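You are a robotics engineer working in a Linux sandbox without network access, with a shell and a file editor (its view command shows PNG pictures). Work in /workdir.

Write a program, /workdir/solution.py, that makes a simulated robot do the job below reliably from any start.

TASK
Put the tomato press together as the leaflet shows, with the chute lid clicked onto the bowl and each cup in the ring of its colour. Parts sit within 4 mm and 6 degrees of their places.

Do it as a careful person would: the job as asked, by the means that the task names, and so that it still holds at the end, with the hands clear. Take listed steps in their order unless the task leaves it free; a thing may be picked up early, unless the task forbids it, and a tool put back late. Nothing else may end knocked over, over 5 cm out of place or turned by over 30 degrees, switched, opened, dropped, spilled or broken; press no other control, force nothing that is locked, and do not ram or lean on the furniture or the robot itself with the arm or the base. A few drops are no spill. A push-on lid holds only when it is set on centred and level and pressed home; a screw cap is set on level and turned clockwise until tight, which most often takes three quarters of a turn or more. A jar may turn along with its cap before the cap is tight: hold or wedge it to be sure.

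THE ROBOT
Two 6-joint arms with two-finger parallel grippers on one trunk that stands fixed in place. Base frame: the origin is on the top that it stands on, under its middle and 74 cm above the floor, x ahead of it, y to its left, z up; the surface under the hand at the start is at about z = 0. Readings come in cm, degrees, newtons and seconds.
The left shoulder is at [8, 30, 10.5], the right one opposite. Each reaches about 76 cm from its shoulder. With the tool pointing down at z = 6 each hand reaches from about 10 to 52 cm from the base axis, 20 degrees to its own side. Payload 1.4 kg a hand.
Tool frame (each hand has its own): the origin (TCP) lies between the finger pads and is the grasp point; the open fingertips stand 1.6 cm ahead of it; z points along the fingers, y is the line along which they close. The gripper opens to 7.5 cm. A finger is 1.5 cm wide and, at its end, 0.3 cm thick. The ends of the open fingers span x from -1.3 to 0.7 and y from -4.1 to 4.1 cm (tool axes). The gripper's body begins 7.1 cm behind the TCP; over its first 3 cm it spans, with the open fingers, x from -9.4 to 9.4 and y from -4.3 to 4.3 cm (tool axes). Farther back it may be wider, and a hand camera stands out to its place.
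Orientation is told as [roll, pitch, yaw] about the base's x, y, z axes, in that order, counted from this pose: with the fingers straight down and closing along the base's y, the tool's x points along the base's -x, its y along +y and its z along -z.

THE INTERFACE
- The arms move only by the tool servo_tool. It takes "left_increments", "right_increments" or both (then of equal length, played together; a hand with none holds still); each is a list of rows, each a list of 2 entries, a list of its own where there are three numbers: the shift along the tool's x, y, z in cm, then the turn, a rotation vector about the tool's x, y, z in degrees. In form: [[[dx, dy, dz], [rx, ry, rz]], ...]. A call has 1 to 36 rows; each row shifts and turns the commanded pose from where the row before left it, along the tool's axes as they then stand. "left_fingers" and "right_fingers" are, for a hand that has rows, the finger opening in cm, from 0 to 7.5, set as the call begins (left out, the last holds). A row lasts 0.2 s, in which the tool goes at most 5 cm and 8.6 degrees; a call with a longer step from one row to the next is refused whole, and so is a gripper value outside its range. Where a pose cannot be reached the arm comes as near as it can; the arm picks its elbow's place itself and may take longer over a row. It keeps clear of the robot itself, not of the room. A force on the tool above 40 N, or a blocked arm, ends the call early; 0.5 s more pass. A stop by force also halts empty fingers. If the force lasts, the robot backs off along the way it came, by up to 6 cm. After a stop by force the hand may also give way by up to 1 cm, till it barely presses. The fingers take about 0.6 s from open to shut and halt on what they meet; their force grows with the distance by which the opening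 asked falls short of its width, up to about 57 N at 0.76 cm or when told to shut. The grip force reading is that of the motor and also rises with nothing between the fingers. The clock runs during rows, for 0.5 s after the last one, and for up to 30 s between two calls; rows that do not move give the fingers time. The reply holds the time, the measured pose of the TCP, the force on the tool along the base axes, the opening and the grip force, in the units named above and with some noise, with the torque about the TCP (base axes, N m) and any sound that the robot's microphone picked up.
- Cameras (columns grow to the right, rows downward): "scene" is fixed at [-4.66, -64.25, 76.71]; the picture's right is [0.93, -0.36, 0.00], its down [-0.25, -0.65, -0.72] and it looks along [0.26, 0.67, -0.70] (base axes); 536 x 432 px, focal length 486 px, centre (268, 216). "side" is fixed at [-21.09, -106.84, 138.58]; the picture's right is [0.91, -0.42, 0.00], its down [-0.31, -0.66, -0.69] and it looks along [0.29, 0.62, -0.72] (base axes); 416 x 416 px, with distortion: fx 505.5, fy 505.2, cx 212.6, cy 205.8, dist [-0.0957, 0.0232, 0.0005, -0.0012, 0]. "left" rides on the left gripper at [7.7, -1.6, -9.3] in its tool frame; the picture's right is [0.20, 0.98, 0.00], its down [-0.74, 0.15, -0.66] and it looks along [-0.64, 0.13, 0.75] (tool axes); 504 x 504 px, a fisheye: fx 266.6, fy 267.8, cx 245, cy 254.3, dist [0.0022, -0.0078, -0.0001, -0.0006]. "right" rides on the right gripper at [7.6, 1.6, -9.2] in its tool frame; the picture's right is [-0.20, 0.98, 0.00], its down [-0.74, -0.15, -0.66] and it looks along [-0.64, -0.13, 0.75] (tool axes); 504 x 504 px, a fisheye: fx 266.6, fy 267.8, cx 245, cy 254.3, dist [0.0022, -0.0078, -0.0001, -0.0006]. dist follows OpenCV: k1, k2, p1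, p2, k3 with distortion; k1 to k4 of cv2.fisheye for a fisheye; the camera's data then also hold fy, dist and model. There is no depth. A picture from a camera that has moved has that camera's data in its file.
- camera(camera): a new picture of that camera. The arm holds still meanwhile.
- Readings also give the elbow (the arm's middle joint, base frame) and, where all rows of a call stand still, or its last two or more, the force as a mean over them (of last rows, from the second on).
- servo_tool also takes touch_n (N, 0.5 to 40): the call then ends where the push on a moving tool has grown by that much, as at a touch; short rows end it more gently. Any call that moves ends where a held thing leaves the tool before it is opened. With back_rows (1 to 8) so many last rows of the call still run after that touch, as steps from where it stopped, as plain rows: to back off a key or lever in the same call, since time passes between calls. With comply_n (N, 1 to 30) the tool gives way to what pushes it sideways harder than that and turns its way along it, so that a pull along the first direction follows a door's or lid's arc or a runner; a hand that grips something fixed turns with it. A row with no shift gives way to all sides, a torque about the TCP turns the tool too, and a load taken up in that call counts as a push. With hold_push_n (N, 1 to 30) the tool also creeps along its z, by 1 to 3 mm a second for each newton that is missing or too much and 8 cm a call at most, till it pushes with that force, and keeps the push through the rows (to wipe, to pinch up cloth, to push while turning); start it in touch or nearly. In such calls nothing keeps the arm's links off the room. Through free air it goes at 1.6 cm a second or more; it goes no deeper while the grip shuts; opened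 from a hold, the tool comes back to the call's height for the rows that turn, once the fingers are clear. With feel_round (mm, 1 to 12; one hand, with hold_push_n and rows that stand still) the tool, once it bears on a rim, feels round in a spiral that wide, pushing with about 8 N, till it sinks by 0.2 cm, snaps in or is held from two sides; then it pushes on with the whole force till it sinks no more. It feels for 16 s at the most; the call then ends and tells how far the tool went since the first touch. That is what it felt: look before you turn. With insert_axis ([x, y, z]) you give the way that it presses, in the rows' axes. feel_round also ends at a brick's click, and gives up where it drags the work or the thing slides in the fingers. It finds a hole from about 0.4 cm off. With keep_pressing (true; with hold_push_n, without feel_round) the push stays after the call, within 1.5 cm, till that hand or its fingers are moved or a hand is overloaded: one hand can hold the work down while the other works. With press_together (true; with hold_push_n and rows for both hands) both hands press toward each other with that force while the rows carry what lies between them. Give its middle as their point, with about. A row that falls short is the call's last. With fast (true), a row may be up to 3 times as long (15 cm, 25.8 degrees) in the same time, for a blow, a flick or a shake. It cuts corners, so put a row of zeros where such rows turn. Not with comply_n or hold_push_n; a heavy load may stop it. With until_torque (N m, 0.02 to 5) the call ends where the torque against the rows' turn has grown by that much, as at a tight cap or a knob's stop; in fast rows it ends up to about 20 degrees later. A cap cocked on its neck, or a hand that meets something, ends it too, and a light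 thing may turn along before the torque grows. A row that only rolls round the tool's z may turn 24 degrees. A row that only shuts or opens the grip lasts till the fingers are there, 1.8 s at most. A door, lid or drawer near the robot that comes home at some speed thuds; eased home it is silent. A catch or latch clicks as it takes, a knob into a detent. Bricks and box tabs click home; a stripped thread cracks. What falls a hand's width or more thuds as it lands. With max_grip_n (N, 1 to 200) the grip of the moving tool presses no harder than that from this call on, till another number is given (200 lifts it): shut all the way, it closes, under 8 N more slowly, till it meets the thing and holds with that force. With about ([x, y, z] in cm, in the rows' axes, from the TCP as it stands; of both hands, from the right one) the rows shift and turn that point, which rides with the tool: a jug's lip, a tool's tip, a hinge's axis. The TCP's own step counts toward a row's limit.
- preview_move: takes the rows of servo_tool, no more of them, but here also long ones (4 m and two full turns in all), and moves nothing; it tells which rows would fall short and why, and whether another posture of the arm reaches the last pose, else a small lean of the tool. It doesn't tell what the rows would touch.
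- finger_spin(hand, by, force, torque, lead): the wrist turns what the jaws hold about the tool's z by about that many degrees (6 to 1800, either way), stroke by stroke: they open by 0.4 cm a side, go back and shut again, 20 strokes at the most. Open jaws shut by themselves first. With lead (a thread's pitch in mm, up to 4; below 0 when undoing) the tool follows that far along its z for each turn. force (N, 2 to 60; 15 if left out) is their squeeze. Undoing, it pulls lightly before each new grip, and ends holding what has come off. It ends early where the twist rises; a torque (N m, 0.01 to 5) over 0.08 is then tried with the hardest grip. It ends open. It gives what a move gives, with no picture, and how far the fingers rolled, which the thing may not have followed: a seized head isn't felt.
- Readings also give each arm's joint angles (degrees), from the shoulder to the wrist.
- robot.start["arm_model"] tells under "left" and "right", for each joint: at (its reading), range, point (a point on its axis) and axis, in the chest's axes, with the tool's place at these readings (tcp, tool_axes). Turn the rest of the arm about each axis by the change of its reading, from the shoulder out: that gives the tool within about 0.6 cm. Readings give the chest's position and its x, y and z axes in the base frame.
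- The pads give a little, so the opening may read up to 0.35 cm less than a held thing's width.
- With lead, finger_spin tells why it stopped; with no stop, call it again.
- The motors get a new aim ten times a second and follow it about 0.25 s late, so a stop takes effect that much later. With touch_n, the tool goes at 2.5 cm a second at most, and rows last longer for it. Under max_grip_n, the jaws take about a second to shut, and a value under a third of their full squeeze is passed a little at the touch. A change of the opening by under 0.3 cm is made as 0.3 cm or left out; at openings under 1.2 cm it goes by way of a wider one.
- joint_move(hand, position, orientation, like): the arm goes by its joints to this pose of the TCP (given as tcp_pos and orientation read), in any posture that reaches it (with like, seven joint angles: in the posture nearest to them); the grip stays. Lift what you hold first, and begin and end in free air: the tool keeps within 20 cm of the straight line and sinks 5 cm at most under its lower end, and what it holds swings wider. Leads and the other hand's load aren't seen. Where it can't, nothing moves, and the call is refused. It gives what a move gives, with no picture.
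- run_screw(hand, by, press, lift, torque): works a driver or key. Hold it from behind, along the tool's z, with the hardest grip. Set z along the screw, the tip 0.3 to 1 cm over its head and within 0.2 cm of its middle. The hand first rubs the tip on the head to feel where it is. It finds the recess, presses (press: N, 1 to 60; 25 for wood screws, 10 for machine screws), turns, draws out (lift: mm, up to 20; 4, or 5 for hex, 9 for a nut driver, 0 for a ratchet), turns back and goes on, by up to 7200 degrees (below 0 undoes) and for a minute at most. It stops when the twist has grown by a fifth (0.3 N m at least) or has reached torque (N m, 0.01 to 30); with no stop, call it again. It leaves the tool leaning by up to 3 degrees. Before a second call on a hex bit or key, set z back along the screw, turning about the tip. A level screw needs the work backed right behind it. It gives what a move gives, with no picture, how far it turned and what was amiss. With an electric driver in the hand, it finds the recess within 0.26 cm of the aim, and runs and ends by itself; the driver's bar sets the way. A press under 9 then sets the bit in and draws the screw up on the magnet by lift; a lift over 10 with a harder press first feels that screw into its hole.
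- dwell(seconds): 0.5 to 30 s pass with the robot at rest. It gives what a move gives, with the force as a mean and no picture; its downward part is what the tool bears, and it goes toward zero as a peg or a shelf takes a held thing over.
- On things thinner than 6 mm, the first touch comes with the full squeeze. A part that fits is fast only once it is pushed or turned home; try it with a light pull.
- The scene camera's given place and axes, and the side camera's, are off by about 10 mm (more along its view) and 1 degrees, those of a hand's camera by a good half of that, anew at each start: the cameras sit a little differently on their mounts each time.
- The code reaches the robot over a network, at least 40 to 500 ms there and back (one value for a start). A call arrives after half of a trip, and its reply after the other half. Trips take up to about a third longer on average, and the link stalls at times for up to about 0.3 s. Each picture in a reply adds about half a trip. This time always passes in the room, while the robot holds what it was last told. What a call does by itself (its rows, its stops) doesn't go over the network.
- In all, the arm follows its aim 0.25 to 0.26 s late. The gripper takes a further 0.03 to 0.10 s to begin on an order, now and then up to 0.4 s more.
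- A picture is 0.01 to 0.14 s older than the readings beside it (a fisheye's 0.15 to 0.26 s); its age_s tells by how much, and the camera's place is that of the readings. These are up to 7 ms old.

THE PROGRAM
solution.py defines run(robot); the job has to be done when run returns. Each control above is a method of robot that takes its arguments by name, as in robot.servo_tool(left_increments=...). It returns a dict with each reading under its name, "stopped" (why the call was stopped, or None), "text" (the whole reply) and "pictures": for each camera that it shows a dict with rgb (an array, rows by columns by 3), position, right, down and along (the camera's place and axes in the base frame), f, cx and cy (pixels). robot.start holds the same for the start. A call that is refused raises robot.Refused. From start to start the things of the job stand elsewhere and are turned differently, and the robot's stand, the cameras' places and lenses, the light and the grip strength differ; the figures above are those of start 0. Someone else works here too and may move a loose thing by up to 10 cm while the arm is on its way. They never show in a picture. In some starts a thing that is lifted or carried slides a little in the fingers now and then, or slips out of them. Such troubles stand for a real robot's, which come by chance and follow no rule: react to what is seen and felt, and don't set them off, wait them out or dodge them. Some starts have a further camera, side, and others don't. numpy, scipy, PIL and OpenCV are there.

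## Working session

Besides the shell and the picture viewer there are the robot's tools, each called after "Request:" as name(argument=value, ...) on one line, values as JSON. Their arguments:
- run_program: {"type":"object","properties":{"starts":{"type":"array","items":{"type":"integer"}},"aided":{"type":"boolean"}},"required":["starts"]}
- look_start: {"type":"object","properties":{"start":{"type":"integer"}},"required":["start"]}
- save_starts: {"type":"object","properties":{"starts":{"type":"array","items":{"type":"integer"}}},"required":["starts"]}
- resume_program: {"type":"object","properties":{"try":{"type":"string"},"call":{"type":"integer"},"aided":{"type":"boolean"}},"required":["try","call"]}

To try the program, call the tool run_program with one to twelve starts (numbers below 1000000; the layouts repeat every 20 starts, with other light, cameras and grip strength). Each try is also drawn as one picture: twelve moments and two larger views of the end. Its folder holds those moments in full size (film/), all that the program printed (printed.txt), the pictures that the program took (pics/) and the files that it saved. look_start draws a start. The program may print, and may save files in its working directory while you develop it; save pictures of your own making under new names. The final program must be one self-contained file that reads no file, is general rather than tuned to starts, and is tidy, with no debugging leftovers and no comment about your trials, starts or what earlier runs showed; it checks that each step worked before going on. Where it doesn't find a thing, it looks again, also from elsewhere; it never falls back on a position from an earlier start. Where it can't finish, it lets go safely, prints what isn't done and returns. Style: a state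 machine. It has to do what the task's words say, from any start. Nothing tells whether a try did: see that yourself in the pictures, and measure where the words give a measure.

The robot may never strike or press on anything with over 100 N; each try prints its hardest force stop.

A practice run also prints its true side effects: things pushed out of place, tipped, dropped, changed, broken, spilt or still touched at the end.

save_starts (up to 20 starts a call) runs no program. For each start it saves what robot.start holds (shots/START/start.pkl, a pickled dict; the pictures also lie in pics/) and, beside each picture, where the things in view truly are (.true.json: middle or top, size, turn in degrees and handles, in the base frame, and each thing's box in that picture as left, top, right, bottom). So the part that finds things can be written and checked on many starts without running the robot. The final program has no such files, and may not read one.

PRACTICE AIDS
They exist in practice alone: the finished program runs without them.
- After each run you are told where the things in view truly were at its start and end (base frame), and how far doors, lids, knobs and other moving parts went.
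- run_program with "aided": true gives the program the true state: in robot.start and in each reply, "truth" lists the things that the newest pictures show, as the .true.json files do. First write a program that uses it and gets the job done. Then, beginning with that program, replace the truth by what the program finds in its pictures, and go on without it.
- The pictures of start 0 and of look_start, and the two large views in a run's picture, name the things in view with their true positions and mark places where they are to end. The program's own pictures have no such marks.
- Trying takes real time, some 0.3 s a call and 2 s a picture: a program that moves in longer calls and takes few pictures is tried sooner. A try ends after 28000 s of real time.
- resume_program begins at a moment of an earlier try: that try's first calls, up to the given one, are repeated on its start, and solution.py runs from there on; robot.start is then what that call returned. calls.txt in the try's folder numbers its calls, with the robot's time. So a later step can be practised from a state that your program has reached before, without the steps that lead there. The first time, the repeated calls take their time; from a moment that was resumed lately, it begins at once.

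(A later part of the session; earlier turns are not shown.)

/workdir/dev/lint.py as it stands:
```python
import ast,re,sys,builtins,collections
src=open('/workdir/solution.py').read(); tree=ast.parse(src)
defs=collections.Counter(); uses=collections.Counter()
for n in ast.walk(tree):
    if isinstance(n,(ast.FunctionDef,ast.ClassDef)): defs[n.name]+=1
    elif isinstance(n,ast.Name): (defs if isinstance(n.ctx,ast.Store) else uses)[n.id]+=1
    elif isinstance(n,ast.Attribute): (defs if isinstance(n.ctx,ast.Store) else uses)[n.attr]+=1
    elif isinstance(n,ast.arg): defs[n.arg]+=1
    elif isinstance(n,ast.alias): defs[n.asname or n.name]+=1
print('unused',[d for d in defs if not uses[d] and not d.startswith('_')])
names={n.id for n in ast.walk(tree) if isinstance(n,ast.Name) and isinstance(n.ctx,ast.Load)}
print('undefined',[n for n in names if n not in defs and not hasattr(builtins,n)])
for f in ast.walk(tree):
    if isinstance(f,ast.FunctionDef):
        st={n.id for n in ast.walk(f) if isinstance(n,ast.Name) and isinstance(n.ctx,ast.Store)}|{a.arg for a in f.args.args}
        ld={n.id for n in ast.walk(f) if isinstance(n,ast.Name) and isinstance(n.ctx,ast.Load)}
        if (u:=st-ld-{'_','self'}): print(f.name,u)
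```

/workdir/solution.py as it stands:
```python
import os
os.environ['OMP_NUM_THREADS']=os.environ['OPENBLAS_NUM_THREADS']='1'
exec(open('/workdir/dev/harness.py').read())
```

```bash
cd /workdir; cp out/cand14.py solution.py; awk '/^choose #[0-9]+ seal/{p=1} /^choose #[0-9]+ cage/{p=0} p' runs/055_start195/log.txt | cut -c1-190
```

```text
choose #75 seal 709s
  plan left tilt 14 drop 0.7 cost 16.1
reach #75 seal 712s
    move#76 l n27 err 0.15 0.04 0.16 dq 0.4 F [2.3, 0.4, 1.6] w 5.57
  look19#77 l True seal 0.87/112 d3.31 a0.2; green cup 0.82/76 d0.20 a0.9; red cup 0.65/32 d0.17 a0.5; base 0.76/105 d0.11 a0.2; bowl 0.67/18 d0.03 a0.2; cage 0.72/338 d0.09 a0.3; pusher 0.6
    move#78 l n4 err 0.07 0.04 -0.13 dq 0.5 F [-3.8, -2.3, -1.3] w 5.57
  plan left tilt 14 drop 0.7 cost 15.1
grasp #78 seal 734s
    move#79 l n4 err -0.00 -0.14 0.16 dq 0.5 F [-0.1, 0.8, 1.6] w 5.57
  look20#80 l True seal 0.86/112 d1.75 a0.3; green cup 0.92/27 d0.20 a0.1; base 0.81/98 d0.15 a0.1; cage 0.68/327 d0.11 a0.2; pusher 0.67/114 d0.06 a0.3
    move#81 l n5 err -0.07 -0.09 0.03 dq 0.3 F [-1.8, -2.3, -0.9] w 5.57
    move#82 l n4 err 0.05 -0.08 0.19 dq 0.5 F [0.4, -0.9, 1.7] w 5.57 push 0.0
    fingers 4.00 -> 3.97 0.4
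    ## servo_tool {'left_fingers': 3.3} stopped in row 1 (left hand): the held thing left the tool; the commanded pose is now the measured one
    fingers 3.30 -> 3.22 5.0
    move#86 l n5 err 0.02 -0.12 0.11 dq 0.3 F [-0.1, 0.6, -3.4] w 3.22
  look21#87 l True seal 0.58/105 d0.12 a4.2; green cup 0.67/29 d0.12 a0.1; red cup 0.57/20 d0.15 a0.2; base 0.79/111 d0.10 a0.1; cage 0.67/362 d0.05 a0.1; pusher 0.68/102 d0.06 a0.2
     inhand -0.07 -0.12 -0.15 -3.67 2.36 -0.08 | off seat -21.28 -7.98 -7.81 tilt 4.4 yaw -58.2
carry #87 seal 783s
    move#88 l n26 err -0.01 -0.09 -0.08 dq 0.3 F [0.4, -0.5, 2.5] w 3.22
  look22#89 l True seal 0.57/102 d0.05 a0.7; green cup 0.82/31 d0.25 a0.2; red cup 0.68/91 d0.29 a0.1; base 0.75/190 d0.14 a0.4; bowl 0.71/286 d0.03 a0.2
     inhand -0.08 -0.13 -0.15 -3.93 2.92 -0.15 | off seat 0.19 -0.02 6.89 tilt 0.5 yaw -30.3
  plan left tilt 14 drop 0.3 cost 15.1
enter #89 seal 806s
    move#90 l n3 err 0.00 0.03 0.17 dq 0.2 F [4.5, -1.6, 2.5] w 3.22
    move#91 l n6 err -0.00 -0.09 0.17 dq 0.3 F [4.0, -0.4, 2.3] w 4.12
  look23#92 l True seal 0.71/79 d0.90 a1.4; green cup 0.84/35 d0.16 a0.1; red cup 0.72/112 d0.21 a0.4; base 0.77/202 d0.11 a0.1; bowl 0.70/246 d0.06 a0.3; lid 0.72/81 d0.06 a0.0; cage 0.72/1
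     inhand -0.09 -0.70 0.25 -3.14 1.78 -1.66 | off seat -0.21 -0.43 2.51 tilt 1.6 yaw -31.4
    move#93 l n3 err -0.09 -0.15 -0.00 dq 0.3 F [-4.1, 2.5, 0.3] w 4.15
    move#94 l n2 err -0.03 0.08 -0.03 dq 0.2 F [-4.9, 1.9, 0.3] w 4.15
lower #94 seal 837s
    move#95 l n5 err -0.11 -0.05 1.44 dq 1.6 F [1.3, -1.0, 11.5] w 4.15 push 0
    move#96 l n5 err -0.05 0.03 1.35 dq 1.6 F [0.7, 0.2, 16.8] w 4.15 push 3
feel #96 seal 844s
    move#97 l n8 err -0.12 0.10 0.40 dq 0.8 F [-4.1, 2.2, 1.6] w 4.15 push 3
    move#98 l n8 err -0.19 0.09 0.39 dq 1.0 F [-5.8, 1.6, 3.6] w 4.15 push 3
    move#99 l n8 err -0.27 0.09 0.38 dq 1.4 F [-4.9, 1.0, 2.4] w 4.15 push 3
    move#100 l n8 err -0.36 0.07 0.32 dq 1.6 F [-4.7, 0.8, 3.8] w 4.15 push 3
!! seal: it doesn't go onto its seat
recover #100 seal 861s
    ## servo_tool {} stopped in row 8 (left hand): the held thing left the tool; the commanded pose is now the measured one
  look24#102 l False seal 0.15/98 d0.94 a1.1 MISS; green cup 0.83/29 d0.09 a0.0; red cup 0.70/98 d0.15 a0.2; base 0.71/182 d0.09 a0.2; bowl 0.68/302 d0.02 a0.1; cage 0.74/159 d0.05 a0.0
     inhand -0.09 -0.70 0.25 -3.14 1.78 -1.66 | off seat 0.03 0.06 5.37 tilt 1.2 yaw -30.2
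lost #102 seal 877s
!! seal: it left the fingers over its seat
release #102 seal 877s
    fingers 5.24 -> 5.22 0.1
    move#104 l n4 err 0.14 -0.10 -0.03 dq 0.3 F [-5.6, 1.5, -3.7] w 5.22 push 0.0
check #104 seal 880s
  look25#105 l True seal 0.86/72 d0.65 a20.7; green cup 0.74/25 d0.04 a0.0; red cup 0.66/93 d0.10 a0.1; base 0.76/168 d0.10 a0.1; bowl 0.72/296 d0.04 a0.1
     off seat 0.16 0.22 0.61 tilt 20.6 yaw -30.3
!! seal: it isn't plainly seen on its seat
seek #105 seal 887s
    find seal {'fallen': True} True 37.16 19.09 11.05 tilt 21
    move#106 l n4 err 0.25 -0.13 0.19 dq 0.7 F [1.0, -0.8, -0.5] w 5.22
  look26#107 l True seal 0.87/72 d0.37 a14.2; seal 0.86/88 d0.10 a0.2; red cup 0.53/17 d0.04 a0.0; base 0.74/67 d0.05 a0.2; bowl 0.79/225 d0.05 a0.2
    find seal {'fallen': True} True 37.14 19.11 11.06 tilt 21
choose #107 seal 966s
  plan left tilt 18 drop 0.5 cost 15.0
reach #107 seal 973s
    move#108 l n5 err -0.09 -0.02 -0.16 dq 0.6 F [6.2, -1.1, 3.3] w 5.51
  look27#109 l True seal 0.88/84 d0.08 a20.7; seal 0.83/73 d0.03 a0.4; green cup 0.84/32 d0.04 a0.0; red cup 0.73/89 d0.14 a0.2; base 0.74/163 d0.05 a0.1; bowl 0.69/286 d0.02 a0.1; cage 0.73
  plan left tilt 18 drop 0.5 cost 15.0
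grasp #109 seal 996s
    move#110 l n4 err -0.09 0.06 -0.10 dq 0.2 F [4.9, -2.3, 2.6] w 5.51
  look28#111 l True seal 0.73/52 d0.14 a0.1; green cup 0.86/32 d0.05 a0.0; red cup 0.68/91 d0.06 a0.2; base 0.74/174 d0.06 a0.1; bowl 0.71/259 d0.02 a0.0; lid 0.73/103 d0.04 a0.0; cage 0.74/
    move#112 l n2 err 0.03 -0.02 0.13 dq 0.2 F [3.9, -2.8, 2.8] w 5.51
    move#113 l n4 err 0.04 -0.03 -0.01 dq 0.1 F [2.4, -1.0, 3.1] w 5.51 push 0.0
    fingers 4.00 -> 4.21 16.9
    ## servo_tool {} stopped in row 9 (left hand): the held thing left the tool; the commanded pose is now the measured one
!! seal: the arm was stopped: stopped in row 9 (left hand): the held thing left the tool; the commanded pose is now the measured one
recover #115 seal 1019s
    move#116 l n5 err -0.05 0.02 -0.10 dq 0.6 F [-5.4, 1.2, -4.7] w 3.92
  look29#118 l True seal 0.76/75 d0.48 a1.5; green cup 0.85/30 d0.05 a0.0; red cup 0.67/97 d0.10 a0.1; base 0.75/177 d0.07 a0.2; bowl 0.67/306 d0.02 a0.0
     inhand -0.42 0.24 -0.01 10.88 19.96 0.59 | off seat 0.02 -0.03 6.68 tilt 23.7 yaw 88.2
set_down #118 seal 1029s
carry #118 seal aside 1030s
    move#119 l n25 err 0.10 -0.02 0.13 dq 0.2 F [-0.5, 0.4, 3.9] w 3.92
  look30#120 l True seal 0.77/74 d0.18 a0.2; base 0.86/71 d0.14 a0.2; funnel 0.77/86 d0.12 a0.0; lid 0.78/91 d0.10 a0.1; auger 0.72/143 d0.13 a0.1
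     inhand -0.44 0.25 0.01 10.86 19.89 0.60 | off seat 0.03 0.21 2.61 tilt 0.4 yaw 90.0
  plan left tilt 18 drop 0.9 cost 15.0
enter #120 seal aside 1049s
    move#121 l n3 err 0.10 -0.01 0.00 dq 0.1 F [0.7, 0.3, 2.6] w 3.92
  look31#122 l True seal 0.77/74 d0.16 a0.1; base 0.87/67 d0.05 a0.1; funnel 0.74/78 d0.09 a0.1; lid 0.79/82 d0.05 a0.1; auger 0.77/141 d0.05 a0.1
     inhand -0.46 0.26 0.03 10.87 19.85 0.81 | off seat 0.05 0.13 1.27 tilt 0.2 yaw 90.2
    move#123 l n2 err 0.16 -0.12 0.23 dq 0.4 F [-0.5, 0.2, 2.9] w 3.92
    move#124 l n2 err 0.01 0.05 -0.00 dq 0.1 F [-1.9, 4.2, 0.2] w 3.92
lower #124 seal aside 1066s
release #124 seal aside 1066s
    fingers 5.54 -> 5.51 0.1
    move#126 l n4 err -0.03 0.19 -0.05 dq 0.5 F [0.4, 1.1, -3.8] w 5.51 push 0.0
check #126 seal aside 1069s
  look32#127 l True seal 0.82/88 d0.32 a0.7; base 0.87/77 d0.13 a0.2; funnel 0.76/76 d0.07 a0.2; lid 0.82/106 d0.06 a0.2; auger 0.70/146 d0.06 a0.1
tick_off #127 seal aside 1076s
choose #127 seal 1076s
  plan left tilt 14 drop 0.7 cost 11.3
reach #127 seal 1080s
    move#128 l n11 err -0.11 0.05 -0.05 dq 0.1 F [-2.3, 4.0, -0.6] w 5.51
  look33#129 l True seal 0.84/108 d0.17 a0.2; base 0.89/110 d0.11 a0.3; funnel 0.58/34 d0.11 a0.1; lid 0.68/103 d0.04 a0.1; auger 0.73/151 d0.02 a0.2
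  plan left tilt 14 drop 0.7 cost 11.5
grasp #129 seal 1095s
    move#130 l n4 err -0.17 -0.01 -0.13 dq 0.3 F [-0.4, -1.1, 1.7] w 5.51
  look34#131 l True seal 0.87/107 d0.03 a0.1; base 0.96/77 d0.03 a0.1; funnel 0.63/15 d0.00 a0.0; lid 0.76/84 d0.03 a0.1; auger 0.72/155 d0.01 a0.1
    move#132 l n2 err 0.00 -0.03 0.17 dq 0.2 F [-1.4, -0.1, 2.6] w 5.51
    move#133 l n4 err -0.13 -0.03 0.13 dq 0.3 F [0.6, -0.7, 5.6] w 5.51 push 0.0
    move#134 l n2 err -0.07 0.04 0.13 dq 0.3 F [1.7, -3.2, 5.6] w 5.51
    fingers 4.00 -> 3.83 2.2
    fingers 3.30 -> 3.36 4.5
    move#137 l n5 err -0.07 0.03 -0.17 dq 0.2 F [0.3, -0.7, -3.2] w 3.36
  look35#138 l True seal 0.64/104 d0.15 a3.6; base 0.95/87 d0.11 a0.2; funnel 0.72/45 d0.14 a0.2; lid 0.70/82 d0.06 a0.1; auger 0.73/152 d0.09 a0.1
     inhand 0.07 -0.00 -0.11 3.09 2.35 0.63 | off seat 22.60 -7.07 -8.18 tilt 4.5 yaw 90.8
carry #138 seal 1121s
    move#139 l n25 err -0.02 -0.08 -0.10 dq 0.3 F [-1.5, 0.0, 1.6] w 3.36
  look36#140 l True seal 0.67/104 d0.02 a0.3; green cup 0.81/39 d0.05 a0.0; red cup 0.68/95 d0.15 a0.1; base 0.76/155 d0.07 a0.3; bowl 0.70/280 d0.02 a0.1
     inhand 0.06 -0.00 -0.12 3.14 2.63 1.10 | off seat 0.06 -0.02 6.89 tilt 0.3 yaw 100.3
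  plan left tilt 14 drop 0.3 cost 11.5
enter #140 seal 1141s
    move#141 l n3 err -0.03 -0.02 0.04 dq 0.2 F [5.0, -1.7, 3.1] w 3.36
    move#142 l n6 err -0.04 0.07 -0.01 dq 0.3 F [5.1, -2.1, 2.2] w 4.18
  look37#143 l True seal 0.83/63 d0.04 a5.0; green cup 0.88/42 d0.10 a0.2; red cup 0.71/92 d0.17 a0.5; base 0.72/168 d0.12 a0.0; bowl 0.72/235 d0.07 a0.1; lid 0.75/111 d0.06 a0.1; cage 0.73/
     inhand 0.05 -0.00 -0.08 -0.70 -0.53 1.10 | off seat -0.01 -0.02 2.01 tilt 5.1 yaw 100.3
    move#144 l n4 err -0.05 0.02 -0.09 dq 0.3 F [-5.0, 2.7, -3.3] w 4.23
lower #144 seal 1163s
    move#145 l n5 err 0.02 -0.06 0.15 dq 0.3 F [3.6, -0.6, 2.0] w 4.23 push 0
release #145 seal 1166s
    fingers 5.24 -> 5.22 0.1
    move#147 l n6 err -0.04 0.02 0.01 dq 0.1 F [-5.0, 2.3, -4.1] w 5.22 push 0.0
check #147 seal 1172s
  look38#148 l True seal 0.86/73 d0.11 a0.2; green cup 0.84/56 d0.13 a0.2; red cup 0.68/103 d0.14 a0.2; base 0.77/201 d0.04 a0.0; bowl 0.70/276 d0.02 a0.1; cage 0.74/252 d0.06 a0.0
     off seat -0.02 0.04 -0.06 tilt 0.1 yaw 99.9
tick_off #148 seal 1177s
```

```bash
cd /workdir; python - <<'E'
import cv2,numpy as np
ims=[cv2.imread(f'/workdir/runs/055_start195/look{n:03d}.jpg') for n in (22,23,37,25)]
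ims=[cv2.resize(im[280:600,330:650],(640,640),interpolation=cv2.INTER_CUBIC) for im in ims]
cv2.imwrite('/workdir/out/a.png',np.vstack([np.hstack(ims[:2]),np.hstack(ims[2:])]))
E
for r in runs/053* runs/055*; do echo -n "$r: "; awk '/^enter #[0-9]+ seal [0-9]/{p=1} /^check #[0-9]+ seal/{p=0} p' $r/log.txt | grep -E "inhand|look|push" | sed -E 's/; .*//; s/ dq .* w / w /; s/ +/ /g' | cut -c1-110 | tr '\n' '|'; echo; done
```

```text
runs/053_start141:  look23#98 l True seal 0.58/54 d0.10 a0.5| inhand -0.04 -0.01 -0.03 -0.74 -4.61 4.02 | off seat 0.04 0.04 1.93 tilt 0.3 yaw -119.6| move#99 l n5 err -0.03 0.04 0.44 w 4.21 push 0| move#100 l n3 err -0.03 0.11 -0.39 w 4.21 push 3| move#102 l n6 err -0.04 0.11 -0.01 w 5.22 push 0.0|
runs/053_start142:  look23#90 l True seal 0.80/62 d0.01 a4.5| inhand 0.04 -0.01 -0.15 -0.35 0.21 0.73 | off seat 0.19 0.08 2.19 tilt 4.9 yaw 179.8| move#92 l n5 err -0.05 -0.10 0.07 w 4.2 push 0| move#94 l n6 err -0.04 0.05 0.15 w 5.22 push 0.0|
runs/053_start143:  look30#117 l True seal 0.77/71 d0.27 a6.5| inhand -0.02 -0.04 -0.86 -0.05 1.03 1.96 | off seat -0.01 0.23 1.87 tilt 6.4 yaw -140.1| move#119 l n5 err 0.15 -0.08 0.18 w 4.26 push 0| move#121 l n6 err -0.16 0.08 0.06 w 5.25 push 0.0|
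runs/053_start144:  look23#95 l True seal 0.82/64 d0.14 a4.8| inhand 0.03 -0.42 -0.11 -1.13 0.32 -0.33 | off seat 0.25 0.08 1.98 tilt 5.2 yaw 139.4| move#99 l n5 err 0.05 -0.13 0.59 w 4.28 push 0| move#100 l n3 err 0.04 -0.09 -0.34 w 4.28 push 3| move#102 l n6 err -0.03 0.03 -0.04 w 5.26 push 0.0|
runs/053_start145:  look29#121 l True seal 0.79/60 d0.14 a6.4| inhand 0.00 -0.07 -0.19 0.01 1.38 1.09 | off seat 0.05 0.13 1.90 tilt 6.6 yaw -120.0| move#125 l n5 err 0.14 0.05 0.22 w 4.25 push 0| move#127 l n6 err 0.10 -0.06 -0.19 w 5.24 push 0.0|
runs/053_start146:  look23#98 l True seal 0.67/51 d0.05 a0.4| inhand -0.01 -0.00 0.00 -2.31 -3.62 1.29 | off seat 0.13 -0.21 2.02 tilt 0.2 yaw -80.1| move#100 l n5 err -0.04 -0.04 0.08 w 4.23 push 0| move#102 l n6 err -0.03 0.04 -0.04 w 5.24 push 0.0|
runs/053_start147:  look23#97 l True seal 0.76/57 d0.05 a3.8| inhand -0.11 0.03 -0.09 0.16 -0.77 2.60 | off seat 0.12 -0.22 2.04 tilt 3.9 yaw -110.2| move#99 l n5 err 0.10 -0.07 0.05 w 4.27 push 0| move#101 l n6 err 0.04 0.06 -0.11 w 5.26 push 0.0|
runs/053_start148:  look23#105 l True seal 0.77/31 d0.03 a0.1| inhand 0.06 0.10 -0.07 -2.65 1.00 0.81 | off seat -0.05 0.00 2.22 tilt 0.5 yaw -9.8| move#110 l n4 err 0.08 0.01 -0.01 w 4.26 push 0| move#112 l n5 err 0.08 0.01 -0.09 w 5.25 push 0.0|
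runs/053_start149:  look23#93 l True seal 0.81/70 d0.07 a4.3| inhand 0.05 0.19 -0.10 0.33 -0.40 -0.35 | off seat 0.21 0.05 2.01 tilt 4.6 yaw 9.7| move#95 l n5 err 0.00 -0.06 0.06 w 4.28 push 0| move#97 l n6 err -0.05 -0.01 0.14 w 5.26 push 0.0|
runs/053_start150:  look23#89 r True seal 0.81/71 d0.13 a4.7| inhand -0.02 0.02 -0.18 -0.55 -0.24 -1.27 | off seat 0.06 0.19 2.15 tilt 4.9 yaw -110.2| move#93 r n5 err 0.06 0.03 0.17 w 4.25 push 0| move#95 r n6 err -0.06 -0.03 0.05 w 5.25 push 0.0|
runs/053_start151:  look23#89 l True seal 0.73/64 d0.06 a6.8| inhand -0.05 0.11 -0.20 2.07 0.49 1.64 | off seat 0.01 -0.16 2.08 tilt 6.9 yaw -49.9| move#92 l n4 err 0.13 -0.04 0.02 w 4.26 push 0| move#94 l n5 err 0.02 0.02 0.03 w 5.24 push 0.0|
runs/053_start152:  look24#99 l True seal 0.75/72 d0.64 a2.0| inhand 0.21 0.25 0.20 1.36 -3.05 -3.08 | off seat -0.12 -0.51 2.47 tilt 2.1 yaw -163.8| move#101 l n5 err -0.30 0.08 0.10 w 4.16 push 0| move#103 l n6 err 0.04 0.00 -0.02 w 5.26 push 0.0|
runs/055_start185:  look29#118 l True seal 0.83/63 d0.10 a4.6| inhand -0.05 -0.07 -0.16 -0.04 -0.61 1.48 | off seat 0.06 0.09 2.14 tilt 4.7 yaw -89.7| move#121 l n5 err 0.04 0.12 0.12 w 4.26 push 0| move#123 l n6 err 0.05 0.04 0.05 w 5.26 push 0.0|
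runs/055_start186:  look23#96 l True seal 0.70/64 d0.54 a0.6| inhand -0.02 -0.04 -0.04 -4.52 -2.35 -0.10 | off seat -0.04 -0.12 1.99 tilt 0.4 yaw -60.0| move#101 l n5 err -0.05 0.05 0.24 w 4.16 push 0| move#103 l n6 err -0.03 0.03 -0.12 w 5.27 push 0.0|
runs/055_start187:  look23#86 l True seal 0.78/65 d0.15 a5.9| inhand -0.09 -0.03 -0.17 0.58 1.38 0.74 | off seat 0.23 -0.05 1.88 tilt 5.5 yaw -120.2| move#89 l n5 err 0.02 -0.12 0.17 w 4.26 push 0| move#91 l n6 err 0.00 0.00 0.13 w 5.24 push 0.0|
runs/055_start188:  look23#98 l True seal 0.84/50 d0.07 a5.1| inhand 0.11 0.17 -0.17 0.92 -1.05 2.15 | off seat -0.01 -0.01 2.11 tilt 5.2 yaw -30.6| move#100 l n5 err -0.00 -0.11 0.70 w 4.25 push 0| move#101 l n3 err 0.03 -0.19 -0.37 w 4.25 push 3| move#103 l n6 err -0.02 -0.09 0.15 w 5.26 push 0.0|
runs/055_start189:  look23#88 l True seal 0.78/65 d0.05 a4.6| inhand -0.01 0.12 -0.10 0.78 -0.45 1.82 | off seat 0.12 0.02 2.06 tilt 4.7 yaw 0.0| move#91 l n5 err 0.03 -0.09 0.30 w 4.26 push 0| move#92 l n2 err 0.09 0.04 -0.50 w 4.26 push 3| move#94 l n7 err -0.03 -0.00 -0.10 w 5.28 push 0.0|
runs/055_start190:  look23#97 r True seal 0.89/59 d0.30 a4.9| inhand 0.17 -0.26 -0.16 0.11 -0.44 -1.93 | off seat -0.12 0.17 2.12 tilt 4.9 yaw 160.4| move#100 r n5 err 0.06 0.08 0.37 w 4.21 push 0| move#101 r n2 err 0.08 -0.04 -0.06 w 4.21 push 3| move#103 r n6 err -0.07 0.08 0.17 w 5.22 push 0.0|
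runs/055_start191:  look23#94 l True seal 0.83/74 d0.01 a4.4| inhand -0.02 -0.01 -0.13 0.08 -0.05 -0.43 | off seat -0.01 -0.09 2.26 tilt 4.3 yaw -20.0| move#97 l n5 err 0.10 0.07 0.18 w 4.28 push 0| move#99 l n6 err 0.01 0.04 -0.01 w 5.29 push 0.0|
runs/055_start192:  look24#99 l True seal 0.76/64 d0.66 a1.9| inhand 0.14 0.22 0.24 1.30 -2.71 -3.18 | off seat -0.13 -0.58 2.27 tilt 2.4 yaw -174.4| move#102 l n5 err -0.23 0.12 0.19 w 4.14 push 0| move#104 l n6 err 0.01 0.01 0.16 w 5.26 push 0.0|
runs/055_start193:  look23#94 l True seal 0.66/37 d0.21 a0.3| inhand -0.00 0.03 -0.08 -2.27 2.29 0.71 | off seat -0.00 -0.17 2.31 tilt 0.3 yaw -19.7| move#96 l n3 err -0.01 -0.07 0.02 w 4.16 push 0| move#98 l n5 err 0.04 0.04 -0.18 w 5.26 push 0.0|
runs/055_start194:  look23#92 r True seal 0.61/54 d0.05 a0.5| inhand -0.03 -0.06 -0.01 4.82 -0.94 -0.45 | off seat -0.01 0.02 1.92 tilt 0.6 yaw -150.5| move#93 r n5 err 0.05 0.09 -0.01 w 4.19 push 0| move#95 r n6 err -0.02 0.01 0.04 w 5.29 push 0.0|
runs/055_start195:  look23#92 l True seal 0.71/79 d0.90 a1.4| inhand -0.09 -0.70 0.25 -3.14 1.78 -1.66 | off seat -0.21 -0.43 2.51 tilt 1.6 yaw -31.4| move#95 l n5 err -0.11 -0.05 1.44 w 4.15 push 0| move#96 l n5 err -0.05 0.03 1.35 w 4.15 push 3| move#97 l n8 err -0.12 0.10 0.40 w 4.15 push 3| move#98 l n8 err -0.19 0.09 0.39 w 4.15 push 3| move#99 l n8 err -0.27 0.09 0.38 w 4.15 push 3| move#100 l n8 err -0.36 0.07 0.32 w 4.15 push 3| look24#102 l False seal 0.15/98 d0.94 a1.1 MISS| inhand -0.09 -0.70 0.25 -3.14 1.78 -1.66 | off seat 0.03 0.06 5.37 tilt 1.2 yaw -30.2| move#104 l n4 err 0.14 -0.10 -0.03 w 5.22 push 0.0| look37#143 l True seal 0.83/63 d0.04 a5.0| inhand 0.05 -0.00 -0.08 -0.70 -0.53 1.10 | off seat -0.01 -0.02 2.01 tilt 5.1 yaw 100.3| move#145 l n5 err 0.02 -0.06 0.15 w 4.23 push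 0| move#147 l n6 err -0.04 0.02 0.01 w 5.22 push 0.0|
runs/055_start196:  look23#97 r True seal 0.65/25 d0.16 a0.2| inhand 0.11 0.06 -0.11 1.86 -3.51 -1.51 | off seat 0.04 -0.05 1.91 tilt 0.2 yaw -110.3| move#98 r n6 err -0.04 0.10 -0.14 w 4.16 push 0| move#100 r n6 err 0.00 -0.07 0.06 w 5.27 push 0.0|
```

View /workdir/out/a.png

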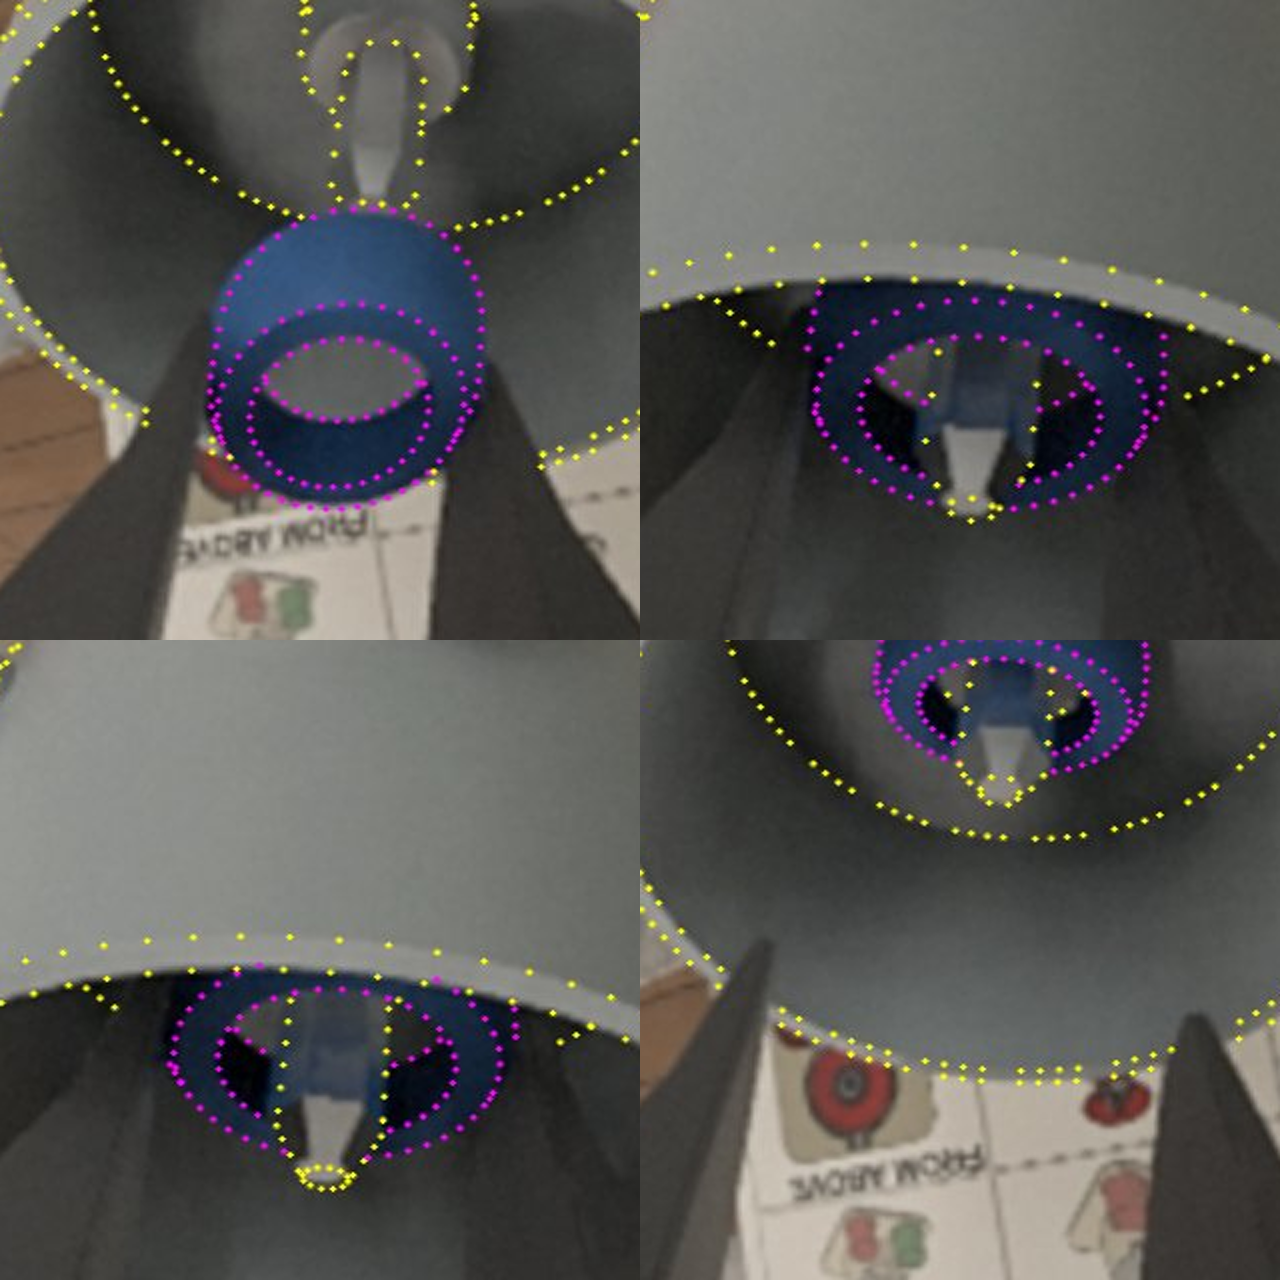

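```bash
cd /workdir && cmp solution.py out/cand14.py && echo same && wc -l solution.py && python dev/lint.py; grep -n "open(\|np.load\|pickle\|truth\|imwrite\|\.save" solution.py | head; grep -n "squashed" solution.py
```

```text
same
2396 solution.py
unused []
undefined ['why', 'refusal']
1834:    def squashed(self):
2036:        if self.squashed:
2216:        if self.squashed:
```

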